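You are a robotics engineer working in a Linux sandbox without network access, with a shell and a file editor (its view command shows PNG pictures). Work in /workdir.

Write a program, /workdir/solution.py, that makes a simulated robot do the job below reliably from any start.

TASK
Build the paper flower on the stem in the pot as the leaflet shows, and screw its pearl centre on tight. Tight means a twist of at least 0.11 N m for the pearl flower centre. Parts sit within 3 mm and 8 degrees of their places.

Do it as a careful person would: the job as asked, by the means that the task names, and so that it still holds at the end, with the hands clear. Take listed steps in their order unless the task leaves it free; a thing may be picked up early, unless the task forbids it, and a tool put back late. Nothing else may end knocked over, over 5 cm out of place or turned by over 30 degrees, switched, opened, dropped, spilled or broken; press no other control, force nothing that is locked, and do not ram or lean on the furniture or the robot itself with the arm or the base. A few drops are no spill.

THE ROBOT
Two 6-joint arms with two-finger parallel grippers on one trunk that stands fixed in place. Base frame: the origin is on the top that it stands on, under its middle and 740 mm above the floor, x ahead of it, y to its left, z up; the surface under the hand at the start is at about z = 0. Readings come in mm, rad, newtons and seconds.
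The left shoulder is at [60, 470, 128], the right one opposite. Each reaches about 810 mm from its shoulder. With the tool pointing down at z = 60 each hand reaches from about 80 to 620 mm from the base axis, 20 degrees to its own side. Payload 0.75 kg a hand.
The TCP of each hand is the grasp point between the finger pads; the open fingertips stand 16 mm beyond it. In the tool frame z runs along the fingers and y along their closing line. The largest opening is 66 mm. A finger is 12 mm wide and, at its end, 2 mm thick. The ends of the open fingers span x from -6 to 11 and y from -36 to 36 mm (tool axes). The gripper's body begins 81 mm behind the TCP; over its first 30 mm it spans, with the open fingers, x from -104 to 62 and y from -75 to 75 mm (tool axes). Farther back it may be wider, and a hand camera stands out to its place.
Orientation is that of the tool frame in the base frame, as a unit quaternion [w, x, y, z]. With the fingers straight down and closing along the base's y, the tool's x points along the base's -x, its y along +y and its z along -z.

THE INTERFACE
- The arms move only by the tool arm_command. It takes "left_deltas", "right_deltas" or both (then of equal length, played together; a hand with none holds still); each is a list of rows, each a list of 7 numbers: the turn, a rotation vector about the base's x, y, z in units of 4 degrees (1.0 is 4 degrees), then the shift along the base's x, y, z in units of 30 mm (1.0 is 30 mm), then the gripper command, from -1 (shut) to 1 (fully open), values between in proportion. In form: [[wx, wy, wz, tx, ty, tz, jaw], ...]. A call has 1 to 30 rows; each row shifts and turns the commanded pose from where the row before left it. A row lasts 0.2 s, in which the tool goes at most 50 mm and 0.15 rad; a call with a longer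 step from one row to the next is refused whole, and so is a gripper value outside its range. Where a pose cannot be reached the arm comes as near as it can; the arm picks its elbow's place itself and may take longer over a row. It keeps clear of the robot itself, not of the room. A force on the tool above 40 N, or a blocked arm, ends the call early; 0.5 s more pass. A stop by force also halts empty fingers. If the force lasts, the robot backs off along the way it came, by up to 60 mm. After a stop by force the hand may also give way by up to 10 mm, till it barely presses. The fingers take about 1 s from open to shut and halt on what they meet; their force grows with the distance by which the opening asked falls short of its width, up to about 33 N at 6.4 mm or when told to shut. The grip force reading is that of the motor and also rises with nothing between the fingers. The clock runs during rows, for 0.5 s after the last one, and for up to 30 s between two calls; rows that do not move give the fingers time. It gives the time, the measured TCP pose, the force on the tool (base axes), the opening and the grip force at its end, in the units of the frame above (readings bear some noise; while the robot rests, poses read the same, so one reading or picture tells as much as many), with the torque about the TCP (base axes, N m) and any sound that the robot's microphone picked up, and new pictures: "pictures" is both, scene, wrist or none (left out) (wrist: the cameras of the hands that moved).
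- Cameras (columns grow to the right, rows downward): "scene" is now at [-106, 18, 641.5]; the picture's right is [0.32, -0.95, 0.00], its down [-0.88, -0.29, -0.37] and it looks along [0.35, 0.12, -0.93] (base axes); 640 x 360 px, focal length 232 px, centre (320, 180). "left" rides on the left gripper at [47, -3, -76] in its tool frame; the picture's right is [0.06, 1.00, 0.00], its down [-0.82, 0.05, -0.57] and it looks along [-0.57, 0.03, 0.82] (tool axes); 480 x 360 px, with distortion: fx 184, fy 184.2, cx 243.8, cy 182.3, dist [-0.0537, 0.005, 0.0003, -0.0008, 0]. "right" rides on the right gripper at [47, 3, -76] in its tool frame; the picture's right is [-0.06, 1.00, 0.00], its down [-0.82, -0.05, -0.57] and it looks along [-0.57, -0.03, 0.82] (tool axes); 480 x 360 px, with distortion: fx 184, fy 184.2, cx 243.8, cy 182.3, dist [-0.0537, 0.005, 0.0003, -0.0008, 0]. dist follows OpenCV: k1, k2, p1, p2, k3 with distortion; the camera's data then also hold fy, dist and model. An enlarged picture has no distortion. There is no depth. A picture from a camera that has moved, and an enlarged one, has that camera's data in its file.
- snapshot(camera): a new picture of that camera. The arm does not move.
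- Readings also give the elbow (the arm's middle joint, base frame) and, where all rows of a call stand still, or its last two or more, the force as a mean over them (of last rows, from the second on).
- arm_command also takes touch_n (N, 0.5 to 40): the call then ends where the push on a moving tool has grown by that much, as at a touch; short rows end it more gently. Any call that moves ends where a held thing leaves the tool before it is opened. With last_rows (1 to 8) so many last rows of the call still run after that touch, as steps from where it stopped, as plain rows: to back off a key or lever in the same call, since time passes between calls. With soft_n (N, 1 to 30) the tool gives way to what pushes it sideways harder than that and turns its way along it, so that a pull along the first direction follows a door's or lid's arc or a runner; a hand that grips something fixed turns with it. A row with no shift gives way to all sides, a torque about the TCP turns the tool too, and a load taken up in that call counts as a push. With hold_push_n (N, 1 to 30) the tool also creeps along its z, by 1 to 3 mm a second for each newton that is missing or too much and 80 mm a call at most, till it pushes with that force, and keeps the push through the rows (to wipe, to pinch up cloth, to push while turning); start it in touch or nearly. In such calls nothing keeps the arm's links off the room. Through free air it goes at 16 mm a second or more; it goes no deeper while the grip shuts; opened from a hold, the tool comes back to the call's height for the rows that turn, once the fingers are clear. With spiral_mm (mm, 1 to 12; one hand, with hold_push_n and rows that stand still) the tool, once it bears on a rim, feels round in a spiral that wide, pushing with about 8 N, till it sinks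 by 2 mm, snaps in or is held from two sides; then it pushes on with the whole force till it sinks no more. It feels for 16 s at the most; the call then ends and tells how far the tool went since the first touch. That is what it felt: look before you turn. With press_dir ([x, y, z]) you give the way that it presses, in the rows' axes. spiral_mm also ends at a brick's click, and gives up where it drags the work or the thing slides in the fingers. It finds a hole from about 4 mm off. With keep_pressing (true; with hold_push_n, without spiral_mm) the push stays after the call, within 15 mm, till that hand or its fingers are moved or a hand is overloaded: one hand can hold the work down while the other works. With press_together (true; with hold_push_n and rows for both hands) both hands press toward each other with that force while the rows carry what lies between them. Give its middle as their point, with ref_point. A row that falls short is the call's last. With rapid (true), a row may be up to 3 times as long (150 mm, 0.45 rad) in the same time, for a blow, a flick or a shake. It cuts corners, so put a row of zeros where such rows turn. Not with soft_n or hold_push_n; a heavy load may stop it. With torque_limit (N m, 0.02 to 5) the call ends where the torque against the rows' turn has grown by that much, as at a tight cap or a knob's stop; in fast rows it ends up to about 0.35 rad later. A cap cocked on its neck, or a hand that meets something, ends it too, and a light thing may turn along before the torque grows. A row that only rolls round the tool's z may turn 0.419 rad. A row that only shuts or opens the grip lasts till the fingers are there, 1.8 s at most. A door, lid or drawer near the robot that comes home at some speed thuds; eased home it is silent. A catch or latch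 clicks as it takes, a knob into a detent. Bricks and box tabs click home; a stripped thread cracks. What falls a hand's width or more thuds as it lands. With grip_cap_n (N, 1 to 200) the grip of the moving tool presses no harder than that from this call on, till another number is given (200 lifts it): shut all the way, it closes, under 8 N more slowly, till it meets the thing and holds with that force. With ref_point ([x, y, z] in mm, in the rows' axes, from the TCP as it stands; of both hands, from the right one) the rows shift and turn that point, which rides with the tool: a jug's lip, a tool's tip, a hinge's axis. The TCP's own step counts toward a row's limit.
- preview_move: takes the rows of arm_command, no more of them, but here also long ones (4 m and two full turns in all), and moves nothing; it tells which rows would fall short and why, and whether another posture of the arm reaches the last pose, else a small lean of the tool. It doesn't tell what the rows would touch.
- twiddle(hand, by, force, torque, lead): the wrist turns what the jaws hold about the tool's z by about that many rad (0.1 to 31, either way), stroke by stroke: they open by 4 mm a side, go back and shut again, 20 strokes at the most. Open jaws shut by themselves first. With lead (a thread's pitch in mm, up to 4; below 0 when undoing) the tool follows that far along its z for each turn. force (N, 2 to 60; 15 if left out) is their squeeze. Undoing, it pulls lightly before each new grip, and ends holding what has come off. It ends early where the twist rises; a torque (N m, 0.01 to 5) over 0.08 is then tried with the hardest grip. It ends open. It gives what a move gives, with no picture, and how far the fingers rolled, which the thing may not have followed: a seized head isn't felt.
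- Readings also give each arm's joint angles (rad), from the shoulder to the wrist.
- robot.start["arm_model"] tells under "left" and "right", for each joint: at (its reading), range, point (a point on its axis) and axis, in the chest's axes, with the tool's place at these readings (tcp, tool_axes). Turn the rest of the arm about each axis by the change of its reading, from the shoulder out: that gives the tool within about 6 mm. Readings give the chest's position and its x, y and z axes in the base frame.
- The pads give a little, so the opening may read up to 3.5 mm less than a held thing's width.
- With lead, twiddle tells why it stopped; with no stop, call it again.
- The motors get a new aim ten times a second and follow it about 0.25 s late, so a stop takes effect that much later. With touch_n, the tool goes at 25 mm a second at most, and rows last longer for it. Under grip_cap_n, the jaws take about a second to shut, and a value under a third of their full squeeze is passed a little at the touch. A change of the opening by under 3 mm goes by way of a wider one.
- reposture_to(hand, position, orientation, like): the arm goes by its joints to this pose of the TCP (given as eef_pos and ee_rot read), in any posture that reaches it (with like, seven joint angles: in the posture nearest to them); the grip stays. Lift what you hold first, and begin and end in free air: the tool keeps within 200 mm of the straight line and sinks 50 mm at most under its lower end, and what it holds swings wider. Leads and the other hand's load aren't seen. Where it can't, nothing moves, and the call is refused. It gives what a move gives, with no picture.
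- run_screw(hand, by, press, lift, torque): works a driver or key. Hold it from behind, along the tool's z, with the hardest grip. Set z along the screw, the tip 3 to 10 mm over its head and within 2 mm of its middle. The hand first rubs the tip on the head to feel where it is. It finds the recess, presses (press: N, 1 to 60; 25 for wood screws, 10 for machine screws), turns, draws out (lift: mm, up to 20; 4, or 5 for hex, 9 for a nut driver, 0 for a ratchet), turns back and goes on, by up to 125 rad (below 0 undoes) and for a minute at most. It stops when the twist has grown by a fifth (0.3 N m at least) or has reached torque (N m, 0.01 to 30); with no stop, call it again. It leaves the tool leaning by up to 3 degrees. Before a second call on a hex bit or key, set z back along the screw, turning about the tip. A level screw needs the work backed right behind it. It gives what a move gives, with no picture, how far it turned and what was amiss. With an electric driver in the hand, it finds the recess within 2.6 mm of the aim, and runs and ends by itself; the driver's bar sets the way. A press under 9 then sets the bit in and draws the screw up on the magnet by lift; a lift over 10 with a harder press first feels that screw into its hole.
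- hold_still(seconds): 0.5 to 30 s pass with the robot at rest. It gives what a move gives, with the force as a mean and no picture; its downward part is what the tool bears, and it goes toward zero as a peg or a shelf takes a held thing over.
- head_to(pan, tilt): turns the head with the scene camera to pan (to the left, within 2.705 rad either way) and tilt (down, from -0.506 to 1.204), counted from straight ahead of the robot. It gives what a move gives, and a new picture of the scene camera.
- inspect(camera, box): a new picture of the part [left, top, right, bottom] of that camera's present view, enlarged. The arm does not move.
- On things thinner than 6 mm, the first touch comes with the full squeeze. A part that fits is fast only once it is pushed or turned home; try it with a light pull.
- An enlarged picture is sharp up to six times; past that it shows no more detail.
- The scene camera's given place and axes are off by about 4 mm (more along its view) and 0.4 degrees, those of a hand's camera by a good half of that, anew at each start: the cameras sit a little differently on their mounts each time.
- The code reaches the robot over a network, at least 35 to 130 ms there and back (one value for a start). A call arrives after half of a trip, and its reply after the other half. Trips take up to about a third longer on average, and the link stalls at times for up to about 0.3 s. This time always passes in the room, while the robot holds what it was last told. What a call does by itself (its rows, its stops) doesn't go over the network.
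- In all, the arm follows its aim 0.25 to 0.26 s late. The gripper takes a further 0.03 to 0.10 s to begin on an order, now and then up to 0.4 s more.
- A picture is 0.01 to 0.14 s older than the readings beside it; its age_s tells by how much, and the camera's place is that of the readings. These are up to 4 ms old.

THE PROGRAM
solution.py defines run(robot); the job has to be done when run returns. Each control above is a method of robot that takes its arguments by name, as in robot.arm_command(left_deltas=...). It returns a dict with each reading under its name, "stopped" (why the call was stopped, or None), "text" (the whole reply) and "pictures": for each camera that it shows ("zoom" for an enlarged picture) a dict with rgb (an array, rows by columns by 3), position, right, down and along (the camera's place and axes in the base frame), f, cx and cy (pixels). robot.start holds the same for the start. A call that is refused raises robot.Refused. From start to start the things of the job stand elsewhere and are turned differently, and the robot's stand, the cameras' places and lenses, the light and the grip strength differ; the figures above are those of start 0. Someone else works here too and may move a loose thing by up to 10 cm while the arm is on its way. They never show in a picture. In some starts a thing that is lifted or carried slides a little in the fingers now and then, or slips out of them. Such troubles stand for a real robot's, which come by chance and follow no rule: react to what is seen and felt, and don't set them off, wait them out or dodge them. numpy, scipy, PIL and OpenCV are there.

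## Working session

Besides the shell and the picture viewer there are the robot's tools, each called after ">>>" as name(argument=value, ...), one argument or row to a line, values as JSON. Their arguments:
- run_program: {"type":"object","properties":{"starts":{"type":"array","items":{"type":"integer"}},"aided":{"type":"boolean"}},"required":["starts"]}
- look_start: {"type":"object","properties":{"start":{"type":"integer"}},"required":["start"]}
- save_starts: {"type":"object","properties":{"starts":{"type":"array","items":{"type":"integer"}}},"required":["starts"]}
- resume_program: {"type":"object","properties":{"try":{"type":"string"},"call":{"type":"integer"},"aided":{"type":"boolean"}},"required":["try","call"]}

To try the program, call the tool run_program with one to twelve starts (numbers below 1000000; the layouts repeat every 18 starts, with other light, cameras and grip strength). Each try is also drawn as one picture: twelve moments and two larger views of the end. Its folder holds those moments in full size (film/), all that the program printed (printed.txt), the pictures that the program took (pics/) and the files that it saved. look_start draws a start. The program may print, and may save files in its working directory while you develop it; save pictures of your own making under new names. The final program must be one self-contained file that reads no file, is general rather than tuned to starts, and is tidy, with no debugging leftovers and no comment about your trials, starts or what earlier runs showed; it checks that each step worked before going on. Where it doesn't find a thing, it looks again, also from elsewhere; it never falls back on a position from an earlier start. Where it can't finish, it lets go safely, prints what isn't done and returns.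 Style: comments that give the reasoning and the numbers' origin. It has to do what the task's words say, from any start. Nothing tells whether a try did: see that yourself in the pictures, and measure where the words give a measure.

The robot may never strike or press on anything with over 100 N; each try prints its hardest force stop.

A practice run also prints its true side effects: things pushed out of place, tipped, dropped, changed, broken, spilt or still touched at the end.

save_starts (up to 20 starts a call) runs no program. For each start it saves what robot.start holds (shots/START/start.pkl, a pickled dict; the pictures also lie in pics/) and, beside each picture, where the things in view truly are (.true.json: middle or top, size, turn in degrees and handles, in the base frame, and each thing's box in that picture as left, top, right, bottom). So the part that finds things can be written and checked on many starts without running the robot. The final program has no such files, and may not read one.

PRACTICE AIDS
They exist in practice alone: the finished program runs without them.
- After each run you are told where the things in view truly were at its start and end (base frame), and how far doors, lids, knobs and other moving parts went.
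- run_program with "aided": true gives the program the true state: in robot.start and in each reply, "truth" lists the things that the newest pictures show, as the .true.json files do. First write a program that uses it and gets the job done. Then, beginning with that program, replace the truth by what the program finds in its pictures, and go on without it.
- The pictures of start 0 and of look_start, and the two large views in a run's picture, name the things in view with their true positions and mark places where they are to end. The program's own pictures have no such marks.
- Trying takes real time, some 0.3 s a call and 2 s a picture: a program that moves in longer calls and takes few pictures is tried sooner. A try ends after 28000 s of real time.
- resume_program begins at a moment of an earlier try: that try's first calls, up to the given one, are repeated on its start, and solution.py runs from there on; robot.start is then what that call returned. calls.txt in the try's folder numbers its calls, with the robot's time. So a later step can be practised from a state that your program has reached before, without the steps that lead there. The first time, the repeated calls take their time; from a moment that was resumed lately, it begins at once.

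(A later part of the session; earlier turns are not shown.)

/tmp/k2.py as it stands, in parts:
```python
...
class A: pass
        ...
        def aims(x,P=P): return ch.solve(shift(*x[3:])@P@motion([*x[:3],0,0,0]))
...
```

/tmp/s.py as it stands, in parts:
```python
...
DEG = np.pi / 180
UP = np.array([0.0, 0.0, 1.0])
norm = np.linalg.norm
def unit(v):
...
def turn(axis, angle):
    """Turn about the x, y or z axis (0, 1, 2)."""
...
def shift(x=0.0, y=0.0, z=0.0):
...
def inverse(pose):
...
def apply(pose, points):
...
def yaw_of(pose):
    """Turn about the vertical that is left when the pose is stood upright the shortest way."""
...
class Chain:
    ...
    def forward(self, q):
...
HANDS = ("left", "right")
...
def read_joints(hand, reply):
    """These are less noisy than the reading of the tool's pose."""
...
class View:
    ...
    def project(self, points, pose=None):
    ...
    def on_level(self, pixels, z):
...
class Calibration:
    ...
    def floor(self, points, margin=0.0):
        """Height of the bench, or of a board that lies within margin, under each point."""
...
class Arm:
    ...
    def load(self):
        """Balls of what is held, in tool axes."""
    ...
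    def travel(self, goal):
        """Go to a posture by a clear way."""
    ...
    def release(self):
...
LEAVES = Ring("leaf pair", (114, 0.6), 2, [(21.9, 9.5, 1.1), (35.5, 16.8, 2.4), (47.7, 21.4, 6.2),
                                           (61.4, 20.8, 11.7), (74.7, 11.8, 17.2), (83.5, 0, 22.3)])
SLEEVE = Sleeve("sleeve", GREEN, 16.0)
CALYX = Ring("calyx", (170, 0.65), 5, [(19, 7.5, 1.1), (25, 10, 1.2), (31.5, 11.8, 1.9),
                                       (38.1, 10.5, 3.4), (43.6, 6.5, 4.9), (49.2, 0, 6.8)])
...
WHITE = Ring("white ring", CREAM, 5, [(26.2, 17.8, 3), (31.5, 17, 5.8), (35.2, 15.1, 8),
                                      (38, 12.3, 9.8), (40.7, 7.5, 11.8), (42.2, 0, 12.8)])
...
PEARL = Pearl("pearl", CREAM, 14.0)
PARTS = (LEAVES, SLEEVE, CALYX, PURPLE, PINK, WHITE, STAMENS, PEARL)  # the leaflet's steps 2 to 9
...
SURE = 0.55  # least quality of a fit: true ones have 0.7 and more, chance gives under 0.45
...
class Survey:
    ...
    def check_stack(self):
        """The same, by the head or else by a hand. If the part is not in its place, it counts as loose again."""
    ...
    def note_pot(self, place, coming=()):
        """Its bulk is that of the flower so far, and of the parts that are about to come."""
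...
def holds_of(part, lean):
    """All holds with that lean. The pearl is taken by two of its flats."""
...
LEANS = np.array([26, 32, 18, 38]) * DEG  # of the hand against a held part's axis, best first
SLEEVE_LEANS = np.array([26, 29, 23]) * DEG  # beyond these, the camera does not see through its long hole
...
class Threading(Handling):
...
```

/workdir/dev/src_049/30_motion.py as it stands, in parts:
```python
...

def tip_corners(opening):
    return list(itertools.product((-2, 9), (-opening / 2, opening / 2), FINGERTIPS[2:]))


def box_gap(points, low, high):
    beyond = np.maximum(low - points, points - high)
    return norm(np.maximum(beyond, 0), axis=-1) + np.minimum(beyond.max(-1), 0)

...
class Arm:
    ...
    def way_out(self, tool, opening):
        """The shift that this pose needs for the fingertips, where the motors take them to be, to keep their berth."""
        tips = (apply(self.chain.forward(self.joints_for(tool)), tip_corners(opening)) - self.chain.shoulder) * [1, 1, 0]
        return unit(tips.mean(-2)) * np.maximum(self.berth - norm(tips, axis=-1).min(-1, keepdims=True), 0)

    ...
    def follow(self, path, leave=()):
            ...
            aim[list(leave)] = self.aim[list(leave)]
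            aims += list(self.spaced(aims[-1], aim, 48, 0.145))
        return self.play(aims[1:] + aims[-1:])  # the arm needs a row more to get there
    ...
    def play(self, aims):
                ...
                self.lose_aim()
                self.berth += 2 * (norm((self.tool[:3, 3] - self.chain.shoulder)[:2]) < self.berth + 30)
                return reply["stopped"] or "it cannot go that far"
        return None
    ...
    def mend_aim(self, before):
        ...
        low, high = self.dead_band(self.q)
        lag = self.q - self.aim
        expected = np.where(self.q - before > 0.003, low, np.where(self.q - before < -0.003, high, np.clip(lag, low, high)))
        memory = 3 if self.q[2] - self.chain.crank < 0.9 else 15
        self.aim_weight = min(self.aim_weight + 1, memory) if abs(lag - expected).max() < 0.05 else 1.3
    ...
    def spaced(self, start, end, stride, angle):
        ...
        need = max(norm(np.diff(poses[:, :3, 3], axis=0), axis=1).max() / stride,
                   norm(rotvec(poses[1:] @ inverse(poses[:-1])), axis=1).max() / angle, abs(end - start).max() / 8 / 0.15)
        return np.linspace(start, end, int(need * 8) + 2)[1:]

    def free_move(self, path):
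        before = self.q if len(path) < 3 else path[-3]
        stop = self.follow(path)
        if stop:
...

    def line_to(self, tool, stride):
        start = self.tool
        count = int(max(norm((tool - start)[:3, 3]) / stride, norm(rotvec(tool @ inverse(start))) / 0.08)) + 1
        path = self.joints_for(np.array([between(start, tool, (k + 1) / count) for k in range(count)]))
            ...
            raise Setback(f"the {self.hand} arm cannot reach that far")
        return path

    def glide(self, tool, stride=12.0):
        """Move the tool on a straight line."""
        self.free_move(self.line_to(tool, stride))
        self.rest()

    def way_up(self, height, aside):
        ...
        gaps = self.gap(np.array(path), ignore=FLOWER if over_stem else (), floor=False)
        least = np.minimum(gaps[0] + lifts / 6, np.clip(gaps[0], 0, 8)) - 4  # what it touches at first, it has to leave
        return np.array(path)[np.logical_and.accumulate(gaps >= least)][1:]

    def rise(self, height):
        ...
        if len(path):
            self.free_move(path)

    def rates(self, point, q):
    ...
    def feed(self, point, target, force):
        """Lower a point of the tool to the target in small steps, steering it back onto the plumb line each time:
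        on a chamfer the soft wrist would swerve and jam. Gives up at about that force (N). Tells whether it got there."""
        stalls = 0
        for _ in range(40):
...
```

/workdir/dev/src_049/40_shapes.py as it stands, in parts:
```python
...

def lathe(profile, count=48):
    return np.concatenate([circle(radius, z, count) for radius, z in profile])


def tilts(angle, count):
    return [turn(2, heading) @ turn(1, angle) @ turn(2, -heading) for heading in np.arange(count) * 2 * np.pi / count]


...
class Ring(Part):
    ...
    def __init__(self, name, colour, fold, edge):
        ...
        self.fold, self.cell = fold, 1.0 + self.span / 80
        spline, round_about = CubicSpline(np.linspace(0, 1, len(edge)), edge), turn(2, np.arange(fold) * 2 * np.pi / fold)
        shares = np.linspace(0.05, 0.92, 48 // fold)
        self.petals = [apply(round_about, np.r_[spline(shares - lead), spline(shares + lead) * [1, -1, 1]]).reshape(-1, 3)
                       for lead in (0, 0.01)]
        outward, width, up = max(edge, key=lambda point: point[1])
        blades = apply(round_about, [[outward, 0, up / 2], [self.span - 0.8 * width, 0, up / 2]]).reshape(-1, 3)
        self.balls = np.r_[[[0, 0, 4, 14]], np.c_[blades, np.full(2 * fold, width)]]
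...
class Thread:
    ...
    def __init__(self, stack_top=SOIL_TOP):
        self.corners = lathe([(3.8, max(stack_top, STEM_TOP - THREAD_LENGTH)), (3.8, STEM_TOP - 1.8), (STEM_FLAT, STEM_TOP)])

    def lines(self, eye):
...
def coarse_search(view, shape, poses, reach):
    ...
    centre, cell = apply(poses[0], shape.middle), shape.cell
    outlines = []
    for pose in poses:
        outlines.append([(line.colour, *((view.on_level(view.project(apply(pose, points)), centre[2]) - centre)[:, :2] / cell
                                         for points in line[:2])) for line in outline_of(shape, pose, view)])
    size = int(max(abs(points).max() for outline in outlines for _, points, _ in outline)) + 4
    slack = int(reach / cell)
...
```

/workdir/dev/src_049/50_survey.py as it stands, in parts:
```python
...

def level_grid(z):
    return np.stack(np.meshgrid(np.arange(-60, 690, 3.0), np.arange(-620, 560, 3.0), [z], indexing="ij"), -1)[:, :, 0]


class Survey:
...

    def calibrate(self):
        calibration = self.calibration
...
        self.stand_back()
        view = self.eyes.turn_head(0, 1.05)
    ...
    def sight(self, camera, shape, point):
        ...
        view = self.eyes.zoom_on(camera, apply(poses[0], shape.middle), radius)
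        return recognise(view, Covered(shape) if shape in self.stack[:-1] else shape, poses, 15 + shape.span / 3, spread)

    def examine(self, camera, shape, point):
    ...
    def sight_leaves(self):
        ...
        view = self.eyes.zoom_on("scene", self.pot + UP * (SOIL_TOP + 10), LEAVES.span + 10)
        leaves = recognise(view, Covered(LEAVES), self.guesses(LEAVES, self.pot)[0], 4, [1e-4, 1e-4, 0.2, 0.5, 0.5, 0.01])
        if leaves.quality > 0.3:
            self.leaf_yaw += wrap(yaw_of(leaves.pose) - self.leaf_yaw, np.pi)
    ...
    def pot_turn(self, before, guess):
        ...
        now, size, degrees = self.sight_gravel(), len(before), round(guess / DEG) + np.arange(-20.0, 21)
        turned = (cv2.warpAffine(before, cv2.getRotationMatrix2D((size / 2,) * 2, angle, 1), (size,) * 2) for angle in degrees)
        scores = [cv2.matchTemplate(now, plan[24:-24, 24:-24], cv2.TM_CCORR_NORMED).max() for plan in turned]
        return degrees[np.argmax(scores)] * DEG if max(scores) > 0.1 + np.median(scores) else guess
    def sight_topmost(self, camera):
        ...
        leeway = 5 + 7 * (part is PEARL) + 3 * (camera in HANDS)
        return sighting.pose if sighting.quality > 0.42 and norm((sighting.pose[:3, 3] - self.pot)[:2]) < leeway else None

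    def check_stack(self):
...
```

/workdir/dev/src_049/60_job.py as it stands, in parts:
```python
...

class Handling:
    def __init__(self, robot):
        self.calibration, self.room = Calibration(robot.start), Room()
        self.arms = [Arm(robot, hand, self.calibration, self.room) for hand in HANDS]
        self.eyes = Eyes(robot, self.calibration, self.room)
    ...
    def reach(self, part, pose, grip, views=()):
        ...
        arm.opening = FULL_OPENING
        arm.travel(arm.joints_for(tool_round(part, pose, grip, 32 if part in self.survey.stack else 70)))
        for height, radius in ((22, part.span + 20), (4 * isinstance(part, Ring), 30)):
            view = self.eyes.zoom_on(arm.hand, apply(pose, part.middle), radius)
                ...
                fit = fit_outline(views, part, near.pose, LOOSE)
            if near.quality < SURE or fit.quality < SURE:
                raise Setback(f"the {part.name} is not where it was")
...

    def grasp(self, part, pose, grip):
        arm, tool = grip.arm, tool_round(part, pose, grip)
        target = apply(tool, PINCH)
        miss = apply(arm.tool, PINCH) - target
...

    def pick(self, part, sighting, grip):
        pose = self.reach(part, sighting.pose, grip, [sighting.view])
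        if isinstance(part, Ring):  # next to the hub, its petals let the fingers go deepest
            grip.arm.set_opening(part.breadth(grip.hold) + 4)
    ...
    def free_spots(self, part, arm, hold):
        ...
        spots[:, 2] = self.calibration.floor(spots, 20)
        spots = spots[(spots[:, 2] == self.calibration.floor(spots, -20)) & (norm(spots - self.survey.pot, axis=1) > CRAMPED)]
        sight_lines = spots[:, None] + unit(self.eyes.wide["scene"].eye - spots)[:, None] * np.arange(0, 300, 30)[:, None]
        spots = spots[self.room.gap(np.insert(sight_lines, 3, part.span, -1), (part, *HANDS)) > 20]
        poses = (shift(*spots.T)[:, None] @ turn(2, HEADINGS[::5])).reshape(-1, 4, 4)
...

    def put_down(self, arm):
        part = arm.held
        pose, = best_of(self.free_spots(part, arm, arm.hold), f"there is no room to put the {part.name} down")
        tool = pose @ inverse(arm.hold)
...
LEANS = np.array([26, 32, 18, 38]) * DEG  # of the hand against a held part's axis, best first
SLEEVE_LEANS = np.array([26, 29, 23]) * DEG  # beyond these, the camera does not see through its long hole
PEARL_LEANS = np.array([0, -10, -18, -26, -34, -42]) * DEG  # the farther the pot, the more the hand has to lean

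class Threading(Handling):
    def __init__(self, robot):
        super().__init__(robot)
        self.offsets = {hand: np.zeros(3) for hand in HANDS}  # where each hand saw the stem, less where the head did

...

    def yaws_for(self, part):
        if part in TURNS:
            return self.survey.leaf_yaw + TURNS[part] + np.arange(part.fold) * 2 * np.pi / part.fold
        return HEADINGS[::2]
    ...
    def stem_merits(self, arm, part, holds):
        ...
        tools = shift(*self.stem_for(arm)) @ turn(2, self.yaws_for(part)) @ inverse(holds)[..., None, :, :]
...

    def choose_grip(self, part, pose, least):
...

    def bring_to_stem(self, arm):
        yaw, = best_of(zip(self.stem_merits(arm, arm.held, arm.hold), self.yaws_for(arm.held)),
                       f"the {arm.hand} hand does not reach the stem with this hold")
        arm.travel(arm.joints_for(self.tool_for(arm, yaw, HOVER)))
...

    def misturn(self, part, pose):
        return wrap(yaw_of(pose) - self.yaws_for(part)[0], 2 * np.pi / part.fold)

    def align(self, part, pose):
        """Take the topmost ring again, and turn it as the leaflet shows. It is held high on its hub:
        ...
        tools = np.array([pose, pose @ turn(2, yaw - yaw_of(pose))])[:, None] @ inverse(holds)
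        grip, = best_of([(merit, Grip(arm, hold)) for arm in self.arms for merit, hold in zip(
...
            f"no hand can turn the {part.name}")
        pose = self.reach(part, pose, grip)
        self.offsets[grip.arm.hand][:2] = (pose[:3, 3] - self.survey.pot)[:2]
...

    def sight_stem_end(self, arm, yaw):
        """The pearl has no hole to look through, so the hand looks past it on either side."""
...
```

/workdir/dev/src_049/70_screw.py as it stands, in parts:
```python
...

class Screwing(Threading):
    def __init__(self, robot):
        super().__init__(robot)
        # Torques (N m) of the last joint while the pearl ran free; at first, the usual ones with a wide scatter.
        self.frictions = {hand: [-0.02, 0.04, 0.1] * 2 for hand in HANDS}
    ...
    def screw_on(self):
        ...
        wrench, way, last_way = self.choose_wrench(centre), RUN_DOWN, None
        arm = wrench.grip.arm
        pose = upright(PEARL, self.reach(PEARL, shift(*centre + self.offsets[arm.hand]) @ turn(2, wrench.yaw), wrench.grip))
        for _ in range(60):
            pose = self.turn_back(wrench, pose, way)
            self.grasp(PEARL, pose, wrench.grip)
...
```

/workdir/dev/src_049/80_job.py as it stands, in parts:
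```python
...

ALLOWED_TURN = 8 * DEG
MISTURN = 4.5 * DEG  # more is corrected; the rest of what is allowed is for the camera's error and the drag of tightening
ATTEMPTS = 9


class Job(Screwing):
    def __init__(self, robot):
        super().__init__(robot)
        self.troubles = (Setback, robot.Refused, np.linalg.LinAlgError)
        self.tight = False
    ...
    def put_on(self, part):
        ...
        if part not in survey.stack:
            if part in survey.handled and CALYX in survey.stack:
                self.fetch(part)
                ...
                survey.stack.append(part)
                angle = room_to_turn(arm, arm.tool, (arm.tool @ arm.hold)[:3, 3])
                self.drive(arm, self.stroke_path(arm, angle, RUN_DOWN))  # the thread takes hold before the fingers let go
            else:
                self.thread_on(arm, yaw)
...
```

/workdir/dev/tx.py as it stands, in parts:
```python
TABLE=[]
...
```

```bash
cd /workdir && cat > a_.py <<'EOF'
import sys;sys.path.insert(0,'dev')
from grips import *
job,T=mk(6)
for xy in [(130,0),(150,0),(384,8),(410,0),(430,0),(442,-18),(460,0),(480,0),(495,0),(480,-60),(470,-100)]:
    out=[]
    for p in PARTS:
        job.survey.stack=list(PARTS[:PARTS.index(p)]);job.survey.note_pot(np.r_[xy,0.])
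        leans={PEARL:PEARL_LEANS,SLEEVE:SLEEVE_LEANS}.get(p,LEANS)
        m=[max(job.stem_merits(a,p,holds_of(p,l)).max() for a in job.arms) for l in leans]
        if p in(LEAVES,SLEEVE,WHITE,PEARL): out.append(str(np.round(m).astype(int)).replace('-999','x').replace('  ',' '))
    try: w=job.choose_wrench(np.r_[xy,194.]);w=f"{w.grip.arm.hand} {hs(w.grip.hold)[18:30]} swing {2*w.swing/DEG:.0f}"
    except Setback as e: w=e
    print(xy,*out,w)
EOF
./py a_.py
```

```text
(130, 0) [34 34 34 34] [34 34 34] [34 34 34 34] [33 35 35 35 35 35] left  0.0 side 0. swing 336
(150, 0) [34 34 34 34] [34 34 34] [34 34 34 34] [33 35 35 35 35 35] left  0.0 side 0. swing 336
(384, 8) [34 34 29 34] [32 34 30] [34 34 29 34] [x x  30  35  35  35] left ] lean -34.0 swing 126
(410, 0) [ 31  34 x  34] [27 30 24] [ 31  34 x  34] [x x x  33  35  35] left ] lean -34.0 swing 108
(430, 0) [ 28  33 x  34] [ 24  28 x] [ 28  33 x  34] [x x x  30  35  35] left ] lean -42.0 swing 114
(442, -18) [ 30  34 x  34] [ 26  29 x] [ 30  34 x  34] [x x x  31  35  35] right ] lean -34.0 swing 102
(460, 0) [x  30 x  34] [x x x] [x  30 x  34] [x x x x  34  35] left ] lean -42.0 swing 96
(480, 0) [x  27 x  32] [x x x] [x  27 x  32] [x x x x  30  35] left ] lean -42.0 swing 84
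(495, 0) [x  24 x  31] [x x x] [x  24 x  31] [x x x x  27  35] left ] lean -42.0 swing 72
(480, -60) [ 31  34 x  34] [27 30 24] [ 31  34 x  34] [x x x  33  35  35] right ] lean -42.0 swing 120
(470, -100) [34 34 31 34] [33 34 32] [34 34 31 34] [x x  33  35  35  35] right ] lean -26.0 swing 126
```

```bash
cd /workdir && cat > src/00_head.py <<'EOF'
"""Builds the paper flower on the stem in the pot, and screws its pearl centre on tight.

The holes leave half a millimetre round the stem, while the arms' readings are off by millimetres and degrees.
So nothing is done blind:

1. All three cameras look at the two work boards, which calibrates the arms against the head (Calibration).
2. The head finds the pot and the parts by fitting their outlines. If it fails, the hands search (Survey).
3. In the leaflet's order, each part is taken by its hub, with the hand leaning so that its camera looks down
   the hole. The stem's brass end is sighted through that hole, and the part is fed onto it (Handling, Threading).
4. After each part the head checks its place and its turn, and a ring that is off is turned right (Job).
5. The pearl is run down its thread in strokes, and tightened till its twist is felt, or seen, to be enough (Screwing).

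A step that fails its check raises a Setback. Then everything is looked at anew, and the step is tried again.
"""

EOF
cat > e_.py <<'EOF'
from ed import *
f='src/30_motion.py'
sub(f,'''        tips = (apply(self.chain.forward(self.joints_for(tool)), tip_corners(opening)) - self.chain.shoulder) * [1, 1, 0]
''','''        tips = apply(self.chain.forward(self.joints_for(tool)), tip_corners(opening))
        tips = (tips - self.chain.shoulder) * [1, 1, 0]
''')
sub(f,'''        lag = self.q - self.aim
        expected = np.where(self.q - before > 0.003, low, np.where(self.q - before < -0.003, high, np.clip(lag, low, high)))
''','''        lag, turned = self.q - self.aim, self.q - before
        expected = np.where(turned > 0.003, low, np.where(turned < -0.003, high, np.clip(lag, low, high)))
''')
sub(f,'''.max() / angle, abs(end - start).max() / 8 / 0.15)''','''.max() / angle,
                   abs(end - start).max() / 8 / 0.15)''')
sub(f,'''        least = np.minimum(gaps[0] + lifts / 6, np.clip(gaps[0], 0, 8)) - 4  # what it touches at first, it has to leave
''','''        # It has to draw away from what it touches at first, and to keep 4 mm from all else.
        least = np.minimum(gaps[0] + lifts / 6, np.clip(gaps[0], 0, 8)) - 4
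''')
sub(f,'''        on a chamfer the soft wrist would swerve and jam. Gives up at about that force (N). Tells whether it got there."""''',
'''        on a chamfer the soft wrist would swerve and jam. Gives up at about that force (N).
        Tells whether it got there."""''')
sub(f,'''            aims += list(self.spaced(aims[-1], aim, 48, 0.145))''','''            aims += list(self.spaced(aims[-1], aim, 48, 0.145))  # a row may be 50 mm and 0.15 rad long''')
sub(f,'''def tip_corners(opening):
''','''def tip_corners(opening):
    """The ends of the two pads, in tool axes."""
''')
sub(f,'''def box_gap(points, low, high):
''','''def box_gap(points, low, high):
    """Distance of each point from a box; below 0 inside it."""
''')
sub(f,'''    def free_move(self, path):
''','''    def free_move(self, path):
        """Follow a path on which nothing should be met."""
''')
sub(f,'''    def line_to(self, tool, stride):
        start = self.tool
''','''    def glide(self, tool, stride=12.0):
        """Move the tool on a straight line, by stride (mm) a row."""
        start = self.tool
''')
sub(f,'''        return path

    def glide(self, tool, stride=12.0):
        """Move the tool on a straight line."""
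        self.free_move(self.line_to(tool, stride))
''','''        self.free_move(path)
''')
sub(f,'''                self.berth += 2 * (norm((self.tool[:3, 3] - self.chain.shoulder)[:2]) < self.berth + 30)
''','''                if norm((self.tool[:3, 3] - self.chain.shoulder)[:2]) < self.berth + 30:
                    self.berth += 2  # stopped next to its foot: keep farther off from now on
''')
f='src/40_shapes.py'
sub(f,'''        spline, round_about = CubicSpline(np.linspace(0, 1, len(edge)), edge), turn(2, np.arange(fold) * 2 * np.pi / fold)
        shares = np.linspace(0.05, 0.92, 48 // fold)
        self.petals = [apply(round_about, np.r_[''','''        spline, shares = CubicSpline(np.linspace(0, 1, len(edge)), edge), np.linspace(0.05, 0.92, 48 // fold)
        spokes = turn(2, np.arange(fold) * 2 * np.pi / fold)
        self.petals = [apply(spokes, np.r_[''')
sub(f,'apply(round_about, [[outward','apply(spokes, [[outward')
sub(f,'''        self.corners = lathe([(3.8, max(stack_top, STEM_TOP - THREAD_LENGTH)), (3.8, STEM_TOP - 1.8), (STEM_FLAT, STEM_TOP)])
''','''        bottom = max(stack_top, STEM_TOP - THREAD_LENGTH)
        self.corners = lathe([(3.8, bottom), (3.8, STEM_TOP - 1.8), (STEM_FLAT, STEM_TOP)])
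''')
sub(f,'''    outlines = []
    for pose in poses:
        outlines.append([(line.colour, *((view.on_level(view.project(apply(pose, points)), centre[2]) - centre)[:, :2] / cell
                                         for points in line[:2])) for line in outline_of(shape, pose, view)])
''','''
    def on_plan(pose, points):
        return (view.on_level(view.project(apply(pose, points)), centre[2]) - centre)[:, :2] / cell

    outlines = [[(line.colour, on_plan(pose, line.points), on_plan(pose, line.ahead))
                 for line in outline_of(shape, pose, view)] for pose in poses]
''')
sub(f,'''def lathe(profile, count=48):
''','''def lathe(profile, count=48):
    """Points of a round body, from pairs of radius and height."""
''')
sub(f,'''def tilts(angle, count):
''','''def tilts(angle, count):
    """Tilts by that angle toward so many sides."""
''')
f='src/50_survey.py'
sub(f,'''        self.room.things[FLOWER[0]] = np.array([[300, -30, 220, 0, STEM_TOP]])  # until it is seen, it may be anywhere here
''','''        # Until the stem is seen, the arms keep above all of the ground that both of them reach.
        self.room.things[FLOWER[0]] = np.array([[300, -30, 220, 0, STEM_TOP]])
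''')
sub(f,'''        return recognise(view, Covered(shape) if shape in self.stack[:-1] else shape, poses, 15 + shape.span / 3, spread)
''','''        shown = Covered(shape) if shape in self.stack[:-1] else shape
        return recognise(view, shown, poses, 15 + shape.span / 3, spread)
''')
sub(f,'''        leaves = recognise(view, Covered(LEAVES), self.guesses(LEAVES, self.pot)[0], 4, [1e-4, 1e-4, 0.2, 0.5, 0.5, 0.01])
''','''        poses, _ = self.guesses(LEAVES, self.pot)
        leaves = recognise(view, Covered(LEAVES), poses, 4, [1e-4, 1e-4, 0.2, 0.5, 0.5, 0.01])
''')
sub(f,'''        turned = (cv2.warpAffine(before, cv2.getRotationMatrix2D((size / 2,) * 2, angle, 1), (size,) * 2) for angle in degrees)
''','''        turned = (cv2.warpAffine(before, cv2.getRotationMatrix2D((size / 2, size / 2), angle, 1), (size, size))
                  for angle in degrees)
''')
sub(f,'''        return sighting.pose if sighting.quality > 0.42 and norm((sighting.pose[:3, 3] - self.pot)[:2]) < leeway else None
''','''        centred = norm((sighting.pose[:3, 3] - self.pot)[:2]) < leeway
        return sighting.pose if centred and sighting.quality > 0.42 else None  # other petals make a poor background
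''')
sub(f,'''    def calibrate(self):
''','''    def calibrate(self):
        """One look at the boards by the head, then nine by each hand from different postures."""
''')
sub(f,'''def level_grid(z):
''','''def level_grid(z):
    """Points at that height all over the bench, 3 mm apart."""
''')
f='src/60_job.py'
sub(f,'''        spots = spots[(spots[:, 2] == self.calibration.floor(spots, -20)) & (norm(spots - self.survey.pot, axis=1) > CRAMPED)]
        sight_lines = spots[:, None] + unit(self.eyes.wide["scene"].eye - spots)[:, None] * np.arange(0, 300, 30)[:, None]
''','''        even = spots[:, 2] == self.calibration.floor(spots, -20)
        spots = spots[even & (norm(spots - self.survey.pot, axis=1) > CRAMPED)]
        to_head = unit(self.eyes.wide["scene"].eye - spots)
        sight_lines = spots[:, None] + to_head[:, None] * np.arange(0, 300, 30)[:, None]
''')
sub(f,'''        return np.minimum(*(merits(arm, shift(z=z) @ tools, part, (*FLOWER, part)) for z in (HOVER, seat_of(part) + 10)))
''','''        heights = (HOVER, seat_of(part) + 10)
        return np.min([merits(arm, shift(z=z) @ tools, part, (*FLOWER, part)) for z in heights], 0)
''')
sub(f,'''        grip, = best_of([(merit, Grip(arm, hold)) for arm in self.arms for merit, hold in zip(
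            np.min([merits(arm, shift(z=z) @ tools, part, FLOWER) for z in (0, HOVER - seat_of(part))], (0, 1)), holds)],
            f"no hand can turn the {part.name}")
''','''        tools = np.r_[tools, shift(z=HOVER - seat_of(part)) @ tools]
        choices = [(merit, Grip(arm, hold)) for arm in self.arms
                   for merit, hold in zip(merits(arm, tools, part, FLOWER).min(0), holds)]
        grip, = best_of(choices, f"no hand can turn the {part.name}")
''')
sub(f,'np.array([26, 29, 23]) * DEG','np.array([26, 29, 23, 32]) * DEG')
sub(f,'''    def grasp(self, part, pose, grip):
''','''    def grasp(self, part, pose, grip):
        """Go the last millimetres, as far as a touch of 3 N lets the fingers sink, and shut them."""
''')
sub(f,'''    def pick(self, part, sighting, grip):
''','''    def pick(self, part, sighting, grip):
        """Take a loose part, and lift it to the height at which it is carried."""
''')
sub(f,'''    def put_down(self, arm):
''','''    def put_down(self, arm):
        """Lower the held part onto a free spot till it touches, and let it go."""
''')
sub(f,'''    def bring_to_stem(self, arm):
''','''    def bring_to_stem(self, arm):
        """Carry the held part over the stem. Gives the yaw at which it is to go on."""
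''')
sub(f,'''    def yaws_for(self, part):
''','''    def yaws_for(self, part):
        """All the ways in which the part may be turned on the stem."""
''')
sub(f,'''    def misturn(self, part, pose):
''','''    def misturn(self, part, pose):
        """How far a ring on the stem is turned from what the leaflet shows."""
''')
sub(f,'''class Handling:
''','''class Handling:
    """Both arms and the cameras, at work on loose parts."""

''')
sub(f,'''class Threading(Handling):
''','''class Threading(Handling):
    """Each part is aimed by the camera of the hand that holds it, so the errors of the readings drop out."""

''')
f='src/70_screw.py'
sub(f,'''        arm = wrench.grip.arm
        pose = upright(PEARL, self.reach(PEARL, shift(*centre + self.offsets[arm.hand]) @ turn(2, wrench.yaw), wrench.grip))
''','''        arm = wrench.grip.arm
        guess = shift(*centre + self.offsets[arm.hand]) @ turn(2, wrench.yaw)
        pose = upright(PEARL, self.reach(PEARL, guess, wrench.grip))
''')
sub(f,'''class Screwing(Threading):
''','''class Screwing(Threading):
    """One hand turns the pearl by its flats, like a wrench, and presses the pot down as it does so."""

''')
f='src/80_job.py'
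sub(f,'''ALLOWED_TURN = 8 * DEG
MISTURN = 4.5 * DEG  # more is corrected; the rest of what is allowed is for the camera's error and the drag of tightening
ATTEMPTS = 9''','''ALLOWED_TURN = 8 * DEG  # by the task
MISTURN = 4.5 * DEG  # more is corrected; the rest is left for the camera's error and the drag of tightening
ATTEMPTS = 9  # at each step''')
sub(f,'''                angle = room_to_turn(arm, arm.tool, (arm.tool @ arm.hold)[:3, 3])
                self.drive(arm, self.stroke_path(arm, angle, RUN_DOWN))  # the thread takes hold before the fingers let go
''','''                # The thread has to take hold before the fingers let go.
                angle = room_to_turn(arm, arm.tool, (arm.tool @ arm.hold)[:3, 3])
                self.drive(arm, self.stroke_path(arm, angle, RUN_DOWN))
''')
sub(f,'''class Job(Screwing):
''','''class Job(Screwing):
    """The leaflet's steps, with their checks and second attempts."""

''')
EOF
./py e_.py; awk 'length>120 {print FILENAME":"FNR": "length}' src/*.py; cat b.sh; cat > dev/sl.py <<'EOF'
SLEEVE_LEANS=np.array([32])*DEG
EOF
cat dev/res2.py >> dev/sl.py; DEV=sl ./rr.sh 049_start56:1:2 049_start60:1:2
```

```text
#!/bin/bash
cd /workdir; cat dev/rec.py src/*.py dev/trace.py dev/$1.py > solution.py; python -m py_compile solution.py; date
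049_start56 [115 0s] STATE 1 call 115
049_start60 [117 0s] STATE 1 call 117
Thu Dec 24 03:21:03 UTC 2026
```

>>> resume_program(
  try="049_start56",
  call=115,
  aided=true,
)

```text
start 56: the program ran to its end; ended at 463 s after 246 calls; force stops 0; side effects: none; picture: runs/052_start56/film.png
truly, at the start (base frame, mm): weighted flower pot middle [399.0, 8.0, 99.0], turned 118.0 degrees; green paper leaf pair middle [454.0, -236.0, 18.0], turned 77.0 degrees; green stem sleeve middle [227.0, 21.0, 23.0], turned -33.0 degrees; teal paper calyx middle [105.0, -141.0, 6.0], turned 180.0 degrees; large purple petal ring middle [471.0, 305.0, 21.0], turned -97.0 degrees; pink petal ring middle [271.0, 341.0, 18.0], turned -93.0 degrees; small white petal ring middle [280.0, -340.0, 13.0], turned -137.0 degrees; yellow stamen ring middle [347.0, 208.0, 12.0], turned -1.0 degrees; pearl flower centre middle [169.0, 5.0, 12.0], turned -75.0 degrees; leaf board middle [343.0, -235.0, 3.0], turned -90.0 degrees; petal board middle [348.0, 264.0, 3.0], turned -89.0 degrees; flower leaflet middle [623.0, -73.0, 133.0], turned -92.0 degrees
truly, at the end (base frame, mm): weighted flower pot middle [399.0, 8.0, 99.0], turned 118.0 degrees; green paper leaf pair middle [398.0, 8.0, 82.0], turned -131.0 degrees; green stem sleeve middle [171.0, 120.0, 23.0], turned 110.0 degrees; teal paper calyx middle [105.0, -141.0, 6.0], turned 180.0 degrees; large purple petal ring middle [471.0, 305.0, 21.0], turned -97.0 degrees; pink petal ring middle [271.0, 341.0, 18.0], turned -93.0 degrees; small white petal ring middle [280.0, -340.0, 13.0], turned -137.0 degrees; yellow stamen ring middle [347.0, 208.0, 12.0], turned -1.0 degrees; pearl flower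 centre middle [169.0, 5.0, 12.0], turned -75.0 degrees; orange t-shirt middle [297.0, 537.0, 40.0], its own corners (two of the hem, then the upper outer ends) [[378.0, 557.0, 11.0], [298.0, 570.0, 6.0], [224.0, 604.0, 6.0], [329.0, 459.0, 11.0]], the middle of its top edge [217.0, 499.0, 16.0], 19% lying open; t-shirt tray middle [383.0, 543.0, 23.0], turned -90.0 degrees; blue t-shirt middle [467.0, 549.0, 34.0], its own corners (two of the hem, then the upper outer ends) [[514.0, 572.0, 6.0], [501.0, 512.0, 5.0], [479.0, 470.0, 5.0], [436.0, 579.0, 5.0]], the middle of its top edge [480.0, 493.0, 33.0], 19% lying open; petal board middle [348.0, 264.0, 3.0], turned -89.0 degrees; leaf board middle [343.0, -235.0, 3.0], turned -90.0 degrees
/workdir/runs/049_start56/state_1.pkl [ 37. 147.]
Setback: the sleeve has shifted in the fingers.
Setback: the sleeve has shifted in the fingers.
Setback: the stem does not show through the sleeve.
Setback: the sleeve has shifted in the fingers.
Setback: the sleeve has shifted in the fingers.
GAVE UP 5 attempts have failed
Not done: the sleeve is not on the stem.
Not done: the calyx is not on the stem.
Not done: the purple ring is not on the stem.
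Not done: the pink ring is not on the stem.
Not done: the white ring is not on the stem.
Not done: the stamen ring is not on the stem.
Not done: the pearl is not on the stem.
Not done: the pearl is not screwed tight.
```

```bash
cd /workdir && ./l.sh "sight_held|tip|feed|SETB" 170 | head -30
```

```text
== runs/052_start56
[20 189s] feed True 0.9,0.9,-168/0
[23 192s] feed True 0.7,-0.2,-166/0
[28 0s] sight_held q0.90 [-13.    0.2  42.7] lean 30.9 side -0.2 spin -47.9 o016
[32 0s] sight_held q0.91 [-13.1  -0.2  43. ] lean 31.0 side -0.1 spin -47.9 o017
[32 0s]   tip [398.    6.5   0. ] moved [0.4 0.7 0. ] hub-tip [-0.7 -1.4  7.6]
[35 0s] sight_held q0.90 [-13.6   0.2  43.3] lean 31.0 side -0.1 spin -47.9 o018
[35 0s]   tip [396.7   1.9  -0.3] moved [-1.3 -4.6 -0.3] hub-tip [0.9 5.5 7. ]
[57 229s] feed False -0.2,-0.1,11/0 0.3,-0.4,10/1 -1.2,-0.7,6/0 -0.1,0.3,2/0 0.3,-0.1,1/1 0.5,-0.2,-0/1 0.5,-0.2,-0/2 1.0,0.8,-0/3 0.1,-0.0,-0/4 0.4,0.3,-1/6 0.6,0.1,-1/6
[72 248s] feed True 0.7,1.4,-156/0 0.5,0.6,-159/0 0.1,-0.0,-161/0 0.4,-1.2,-162/2 -0.2,-0.6,-164/1 0.2,-0.2,-165/3 0.0,0.1,-165/4 0.0,0.1,-165/4 -0.2,0.4,-167/0
[74 251s] SETBACK the sleeve has shifted in the fingers
[98 274s] feed True 0.0,-0.0,-166/0
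[98 274s] feed True 0.0,-0.0,-166/0
[117 300s] feed False -1.3,0.1,-157/0 -0.5,0.2,-159/1 0.4,-1.6,-160/2 0.3,1.5,-163/0 -0.8,1.0,-166/0 0.2,-0.6,-167/2 0.8,-1.0,-167/4 0.7,-0.9,-167/3 0.5,-0.4,-167/3 0.4,-
[119 303s] SETBACK the sleeve has shifted in the fingers
[143 328s] feed True -1.0,-0.7,-168/0
[145 330s] feed True -0.1,-0.8,-168/0
[150 0s] sight_held q0.90 [-13.1   0.3  43.2] lean 31.1 side -0.7 spin 66.1 o059
[154 0s] sight_held q0.92 [-13.2   0.1  42.8] lean 31.1 side -0.7 spin 66.1 o060
[154 0s]   tip [396.6   9.9  -0.2] moved [-1.   4.2 -0.2] hub-tip [ 2.  -4.7  9. ]
[160 0s] sight_held q0.91 [-12.9   0.5  42.2] lean 31.0 side -0.9 spin 66.1 o061
[160 0s] SETBACK the stem does not show through the sleeve
[192 389s] feed False -0.4,-0.5,-160/0 0.4,0.6,-161/1 -0.0,0.1,-163/0 -0.2,-0.3,-166/0 -0.6,-0.4,-167/0 0.2,0.8,-167/1 -0.0,1.0,-167/2 -0.3,0.7,-167/3 0.4,-0.6,-167/3 0.3
[194 392s] SETBACK the sleeve has shifted in the fingers
[218 415s] feed True 1.2,0.7,-170/0
[219 416s] feed True 0.6,-0.4,-169/0
[225 0s] sight_held q0.90 [-13.7  -0.2  41.9] lean 31.2 side -0.4 spin -66.5 o091
[241 452s] feed False -0.0,0.2,-158/0 -0.0,0.2,-161/0 0.1,-0.6,-164/0 -0.1,0.3,-167/0 0.0,-0.1,-168/0 0.0,-0.1,-168/2 0.0,-0.1,-168/3 0.0,-0.1,-168/3 0.0,-0.1,-168/4 0.1,
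[243 456s] SETBACK the sleeve has shifted in the fingers
[243 456s] SETBACK 5 attempts have failed
```

```bash
cd /workdir && cat > e_.py <<'EOF'
from ed import *
f='src/60_job.py'
sub(f,'np.array([26, 29, 23, 32]) * DEG','np.array([26, 29, 23]) * DEG')
cut(f,'    def align(','    def sight_stem_end','''    def take_topmost(self, pose, goal, holds):
        """Grip the topmost part on the stem again, so that it can be brought to the goal. Gives the arm."""
        part = self.survey.stack[-1]
        tools = np.array([pose, goal])[:, None] @ inverse(holds)
        tools = np.r_[tools, shift(z=HOVER - seat_of(part)) @ tools]
        choices = [(merit, Grip(arm, hold)) for arm in self.arms
                   for merit, hold in zip(merits(arm, tools, part, FLOWER).min(0), holds)]
        grip, = best_of(choices, f"no hand can take the {part.name} on the stem")
        pose = self.reach(part, pose, grip)
        self.offsets[grip.arm.hand][:2] = (pose[:3, 3] - self.survey.pot)[:2]
        self.grasp(part, upright(part, pose), grip)
        return grip.arm

    def align(self, part, pose):
        """Turn the topmost ring as the leaflet shows. It is held high on its hub: fingers that press
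        on its petals would drag the rings below it round."""
        goal = pose @ turn(2, -self.misturn(part, pose))
        self.let_down(self.take_topmost(pose, goal, holds_of(part, LEANS[0]) @ shift(z=-5)), yaw_of(goal))

    @property
    def sleeve_reaches(self):
        """Of all parts, the sleeve needs the longest reach to go on."""
        holds = holds_of(SLEEVE, SLEEVE_LEANS.max())
        return any(self.stem_merits(arm, SLEEVE, holds).max() > 0 for arm in self.arms)

    def draw_near(self, pose):
        """Draw the pot 35 mm nearer by the leaves' hub, which is so low that the pot does not tip.
        The hand leans by 50 degrees, for the stem to pass its camera."""
        pull = shift(*-35 * unit(self.survey.pot))
        arm = self.take_topmost(pose, pull @ pose, holds_of(LEAVES, 50 * DEG) @ shift(z=-3))
        arm.glide(pull @ arm.tool, 3)
        arm.release()
        self.survey.note_pot((arm.tool @ arm.hold)[:3, 3] - self.offsets[arm.hand])

''')
sub(f,'''        arm.travel(arm.joints_for(tool_round(part, pose, grip, 32 if part in self.survey.stack else 70)))
''','''        above = max(STEM_TOP - seat_of(part), 32) if part in self.survey.stack else 70
        arm.travel(arm.joints_for(tool_round(part, pose, grip, above)))
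''')
f='src/80_job.py'
sub(f,'''            if part in survey.handled and CALYX''','''            if part is SLEEVE and not self.sleeve_reaches:
                self.empty_hands()
                self.draw_near(survey.check_stack())
                self.square_up()
            if part in survey.handled and CALYX''')
EOF
./py e_.py; cat > dev/far.py <<'EOF'
def run(robot):
    r=robot.hold_still(seconds=0.5);q=np.array([read_joints(h,r) for h in HANDS])
    ds=[abs(q-[a[0] for a in _pk.load(open(f,'rb'))['arms']]).sum() for f,_ in TABLE]
    STATE,UPTO=TABLE[int(np.argmin(ds))]
    robot=_R[0]=Rec(robot,2500);job=restore(robot,STATE);s=job.survey
    global ATTEMPTS;ATTEMPTS=5
    s.take_stock()
    pose=s.check_stack();pull=shift(*np.array([482,0,0])-s.pot)
    arm=job.take_topmost(pose,pull@pose,holds_of(LEAVES,50*DEG)@shift(z=-3))
    arm.glide(pull@arm.tool,3);arm.release();s.note_pot((arm.tool@arm.hold)[:3,3]);job.square_up();print('pot',s.pot);save(job,'far')
    try:
        for part in PARTS[min(len(job.survey.stack),7):UPTO]: job.persist(job.put_on,part);print(part.name,s.pot)
        job.withdraw()
    except Setback as e: print('GAVE UP',e);job.give_up()
EOF
DEV=far ./rr.sh 049_start56:1:9
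```

```text
049_start56 [115 0s] STATE 1 call 115
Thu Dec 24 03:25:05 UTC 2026
```

>>> resume_program(
  try="049_start56",
  call=115,
  aided=true,
)

```text
start 56: the program crashed; ended at 191 s after 24 calls; force stops 0; side effects: none; picture: runs/053_start56/film.png
truly, at the start (base frame, mm): weighted flower pot middle [399.0, 8.0, 99.0], turned 118.0 degrees; green paper leaf pair middle [454.0, -236.0, 18.0], turned 77.0 degrees; green stem sleeve middle [227.0, 21.0, 23.0], turned -33.0 degrees; teal paper calyx middle [105.0, -141.0, 6.0], turned 180.0 degrees; large purple petal ring middle [471.0, 305.0, 21.0], turned -97.0 degrees; pink petal ring middle [271.0, 341.0, 18.0], turned -93.0 degrees; small white petal ring middle [280.0, -340.0, 13.0], turned -137.0 degrees; yellow stamen ring middle [347.0, 208.0, 12.0], turned -1.0 degrees; pearl flower centre middle [169.0, 5.0, 12.0], turned -75.0 degrees; leaf board middle [343.0, -235.0, 3.0], turned -90.0 degrees; petal board middle [348.0, 264.0, 3.0], turned -89.0 degrees; flower leaflet middle [623.0, -73.0, 133.0], turned -92.0 degrees
truly, at the end (base frame, mm): weighted flower pot middle [399.0, 8.0, 99.0], turned 118.0 degrees; green paper leaf pair middle [398.0, 8.0, 82.0], turned -131.0 degrees; green stem sleeve middle [227.0, 21.0, 23.0], turned -33.0 degrees; teal paper calyx middle [105.0, -141.0, 6.0], turned 180.0 degrees; large purple petal ring middle [471.0, 305.0, 21.0], turned -97.0 degrees; pink petal ring middle [271.0, 341.0, 18.0], turned -93.0 degrees; small white petal ring middle [280.0, -340.0, 13.0], turned -137.0 degrees; yellow stamen ring middle [347.0, 208.0, 12.0], turned -1.0 degrees; pearl flower centre middle [169.0, 5.0, 12.0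], turned -75.0 degrees; flower leaflet middle [623.0, -73.0, 133.0], turned -92.0 degrees; leaf board middle [343.0, -235.0, 3.0], turned -90.0 degrees; orange t-shirt middle [297.0, 537.0, 40.0], its own corners (two of the hem, then the upper outer ends) [[378.0, 557.0, 11.0], [298.0, 570.0, 6.0], [224.0, 604.0, 6.0], [329.0, 459.0, 11.0]], the middle of its top edge [217.0, 499.0, 16.0], 19% lying open; petal board middle [348.0, 264.0, 3.0], turned -89.0 degrees; t-shirt tray middle [383.0, 543.0, 23.0], turned -90.0 degrees; blue t-shirt middle [467.0, 549.0, 34.0], its own corners (two of the hem, then the upper outer ends) [[514.0, 572.0, 6.0], [501.0, 512.0, 5.0], [479.0, 470.0, 5.0], [436.0, 579.0, 5.0]], the middle of its top edge [480.0, 493.0, 33.0], 19% lying open
Traceback (most recent call last):
  File "solution.py", line 2396, in run
    arm=job.take_topmost(pose,pull@pose,holds_of(LEAVES,50*DEG)@shift(z=-3))
  File "solution.py", line 1948, in take_topmost
    pose = self.reach(part, pose, grip)
  File "solution.py", line 1711, in reach
    raise Setback(f"the {part.name} is not where it was")
<run_path>.Setback: the leaf pair is not where it was
```

```bash
cd /workdir && tail -8 runs/053_start56/trace.txt | cut -c1-170; ./py mont.py m.png 2 480 $(ls runs/053_start56/o0*.jpg | tail -4)
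```

```text
[15 0s]   rec scene Covered q1.00 [396.1   5.2  71. ] ax[ 0. -0.] tilt 0.0 yaw 49.3 o013
[17 0s]   rec scene leaf pair q0.85 [395.9   5.9  70.9] ax[-0.1  0.1] tilt 0.2 yaw 49.2 o014
[20 0s]   rec right leaf pair q0.78 [397.4   5.7  68. ] ax[-0.2  0.6] tilt 0.7 yaw 49.4 o015
[20 0s]   fit 1 right leaf pair q0.79 [397.5   5.7  67.8] ax[-0.4  0.8] tilt 0.9 yaw 49.4 o016
[22 191s] glide right to [383.9   2.7 105.6] miss [-0.9  0.2  0.1] F[-1.0, -4.5, -2.3]
[23 0s]   rec right leaf pair q0.52 [395.3   4.8  72.7] ax[2.6 4. ] tilt 4.7 yaw 47.9 o017
[23 0s]   fit 2 right leaf pair q0.72 [397.    5.9  69. ] ax[-0.1  0.5] tilt 0.5 yaw 49.5 o018
[23 0s] SETBACK the leaf pair is not where it was
```

View /workdir/m.png

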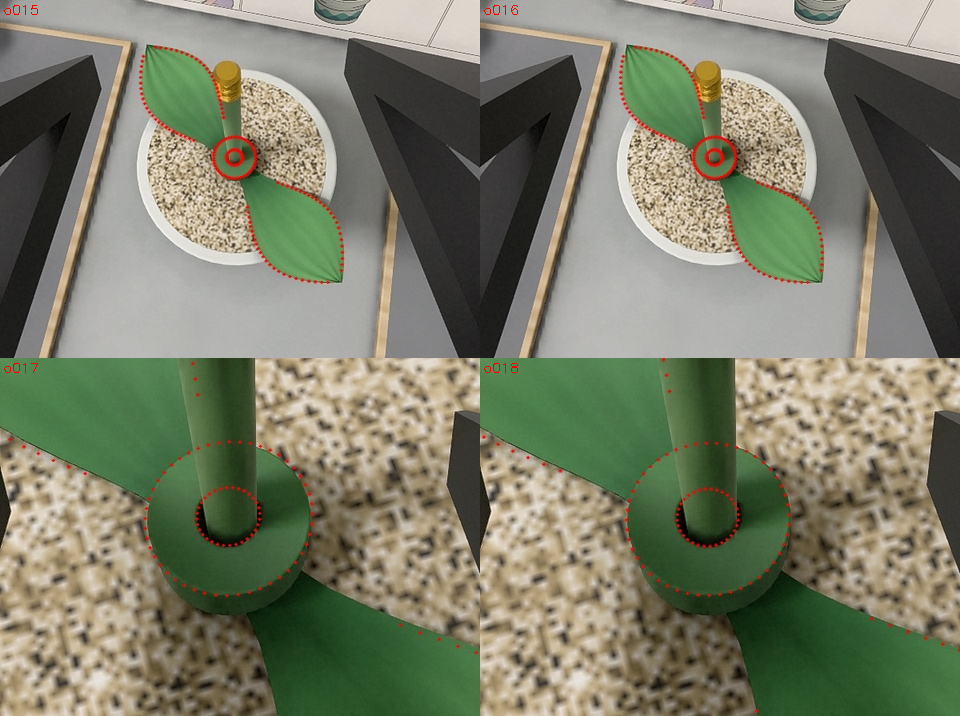

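```bash
cd /workdir && ./py - <<'EOF'
from ed import *
sub('src/60_job.py','if near.quality < SURE or fit.quality < SURE:','if (near.quality + fit.quality) / 2 < SURE:')
EOF
DEV=far ./rr.sh 049_start56:1:9
```

```text
049_start56 [115 0s] STATE 1 call 115
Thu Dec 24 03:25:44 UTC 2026
```

>>> resume_program(
  try="049_start56",
  call=115,
  aided=true,
)

```text
start 56: the program ran to its end; ended at 369 s after 202 calls; force stops 0; side effects: none; picture: runs/054_start56/film.png
truly, at the start (base frame, mm): weighted flower pot middle [399.0, 8.0, 99.0], turned 118.0 degrees; green paper leaf pair middle [454.0, -236.0, 18.0], turned 77.0 degrees; green stem sleeve middle [227.0, 21.0, 23.0], turned -33.0 degrees; teal paper calyx middle [105.0, -141.0, 6.0], turned 180.0 degrees; large purple petal ring middle [471.0, 305.0, 21.0], turned -97.0 degrees; pink petal ring middle [271.0, 341.0, 18.0], turned -93.0 degrees; small white petal ring middle [280.0, -340.0, 13.0], turned -137.0 degrees; yellow stamen ring middle [347.0, 208.0, 12.0], turned -1.0 degrees; pearl flower centre middle [169.0, 5.0, 12.0], turned -75.0 degrees; leaf board middle [343.0, -235.0, 3.0], turned -90.0 degrees; petal board middle [348.0, 264.0, 3.0], turned -89.0 degrees; flower leaflet middle [623.0, -73.0, 133.0], turned -92.0 degrees
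truly, at the end (base frame, mm): weighted flower pot middle [463.0, 13.0, 99.0], turned 125.0 degrees; green paper leaf pair middle [463.0, 13.0, 82.0], turned -120.0 degrees; green stem sleeve middle [463.0, 13.0, 105.0], turned 90.0 degrees; teal paper calyx middle [462.0, 9.0, 133.0], turned -110.0 degrees; large purple petal ring middle [471.0, 305.0, 21.0], turned -97.0 degrees; pink petal ring middle [271.0, 341.0, 18.0], turned -93.0 degrees; small white petal ring middle [280.0, -340.0, 13.0], turned -137.0 degrees; yellow stamen ring middle [347.0, 208.0, 12.0], turned -1.0 degrees; pearl flower centre middle [169.0, 5.0, 12.0], turned -75.0 degrees; orange t-shirt middle [297.0, 537.0, 40.0], its own corners (two of the hem, then the upper outer ends) [[378.0, 557.0, 11.0], [298.0, 570.0, 6.0], [224.0, 604.0, 6.0], [329.0, 459.0, 11.0]], the middle of its top edge [217.0, 499.0, 16.0], 19% lying open; t-shirt tray middle [383.0, 543.0, 23.0], turned -90.0 degrees; blue t-shirt middle [467.0, 549.0, 34.0], its own corners (two of the hem, then the upper outer ends) [[514.0, 572.0, 6.0], [501.0, 512.0, 5.0], [479.0, 470.0, 5.0], [436.0, 579.0, 5.0]], the middle of its top edge [480.0, 493.0, 33.0], 19% lying open; petal board middle [348.0, 264.0, 3.0], turned -89.0 degrees; leaf board middle [343.0, -235.0, 3.0], turned -90.0 degrees
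pot [462.   10.2  -0. ]
sleeve [462.   10.2  -0. ]
Setback: no hand can take the calyx on the stem.
Setback: no hand can take the calyx on the stem.
Setback: no hand can take the calyx on the stem.
Setback: no hand can take the calyx on the stem.
Setback: no hand can take the calyx on the stem.
GAVE UP 5 attempts have failed
Not done: the purple ring is not on the stem.
Not done: the pink ring is not on the stem.
Not done: the white ring is not on the stem.
Not done: the stamen ring is not on the stem.
Not done: the pearl is not on the stem.
Not done: the pearl is not screwed tight.
```

```bash
cd /workdir && sed -n '/STATE 2/,/SETBACK/p' runs/054_start56/trace.txt | cut -c1-220 | tail -26
```

```text
[95 298s] feed True -0.3,2.3,-189/0 -1.1,0.3,-190/2 0.9,-0.4,-191/2 -0.4,-0.9,-191/3 -1.7,0.8,-192/0
[96 299s] settle miss [-0.1 -0.2  1.4]
[96 299s] feed True -0.1,-0.2,-192/0
[96 299s] settle miss [-0.1 -0.2  1.4]
[97 300s] set_opening 0 -> 22.8 31.6N
[97 300s] grasp [ 0.4  0.  19.9] lean 26.5 side -0.4 spin -23.8 w22.8
[102 0s] sight_held q0.86 [-1.4  0.  20.6] lean 26.0 side -0.9 spin -23.8 o040
[103 0s]   rec left Covered q0.92 [463.9  11.8 212.5] ax[-0.5 -1.2] tilt 1.3 yaw 119.2 o041
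[103 0s] sight_petals [-1.4  0.  20.6] lean 26.0 side -0.9 spin -24.0
[105 318s] glide left to [455.5  15.7 225.2] miss [-0.   0.9  7.8] F[12.6, -15.4, 7.0]
[107 0s] sight_held q0.85 [-1.7 -0.2 21.3] lean 26.5 side -0.4 spin -24.0 o042
[107 0s]   tip [461.9  11.5   0. ] moved [-0.   0.2  0. ] hub-tip [ 0.4  0.9 15.1]
[107 0s] settle miss [  0.4   0.9 213.1]
[109 0s] sight_held q0.84 [-1.5 -0.2 21.1] lean 26.6 side 0.1 spin -24.0 o043
[109 0s]   tip [461.9  11.5   0. ] moved [0. 0. 0.] hub-tip [ 0.4  0.8 15.4]
[112 323s] settle miss [  0.2  -0.2 214.9]
[128 339s] feed True 0.2,-0.2,17/0 -1.0,0.2,17/1 -0.8,0.0,17/3 0.0,-0.0,16/3 0.6,-0.8,16/4 0.9,0.3,15/5 0.2,-0.3,13/5 -0.8,1.2,8/3 0.5,-0.5,6/3 0.5,0.8,6/4 0.4,1.0,4/4 0.7,-0.1,4/5 -0.2,-0.7,1/5 -1.3,0.0,-2/4 0.2,-0.2,-3
[130 343s] glide left to [455.3  16.2 149.5] miss [-0.5  0.5  8.2] F[-0.8, 2.8, -5.5]
[131 344s] set_opening 36.0 -> 35.9 0.0N
[137 0s]   rec scene calyx q0.84 [461.4  10.2 128. ] ax[-0.  0.] tilt 0.0 yaw 34.0 o044
[138 0s]   rec scene Thread q0.87 [462.   10.3  -0. ] ax[-0. -0.] tilt 0.0 yaw -0.0 o045
[139 0s]   rec scene Covered q0.91 [460.8   9.3  71. ] ax[0. 0.] tilt 0.0 yaw 60.4 o046
[141 0s]   rec scene calyx q0.83 [461.3  10.2 128. ] ax[0. 0.] tilt 0.0 yaw 34.0 o047
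[141 0s] misturn calyx -13.3
[141 0s] misturn calyx -13.3
[141 0s] SETBACK no hand can take the calyx on the stem
```

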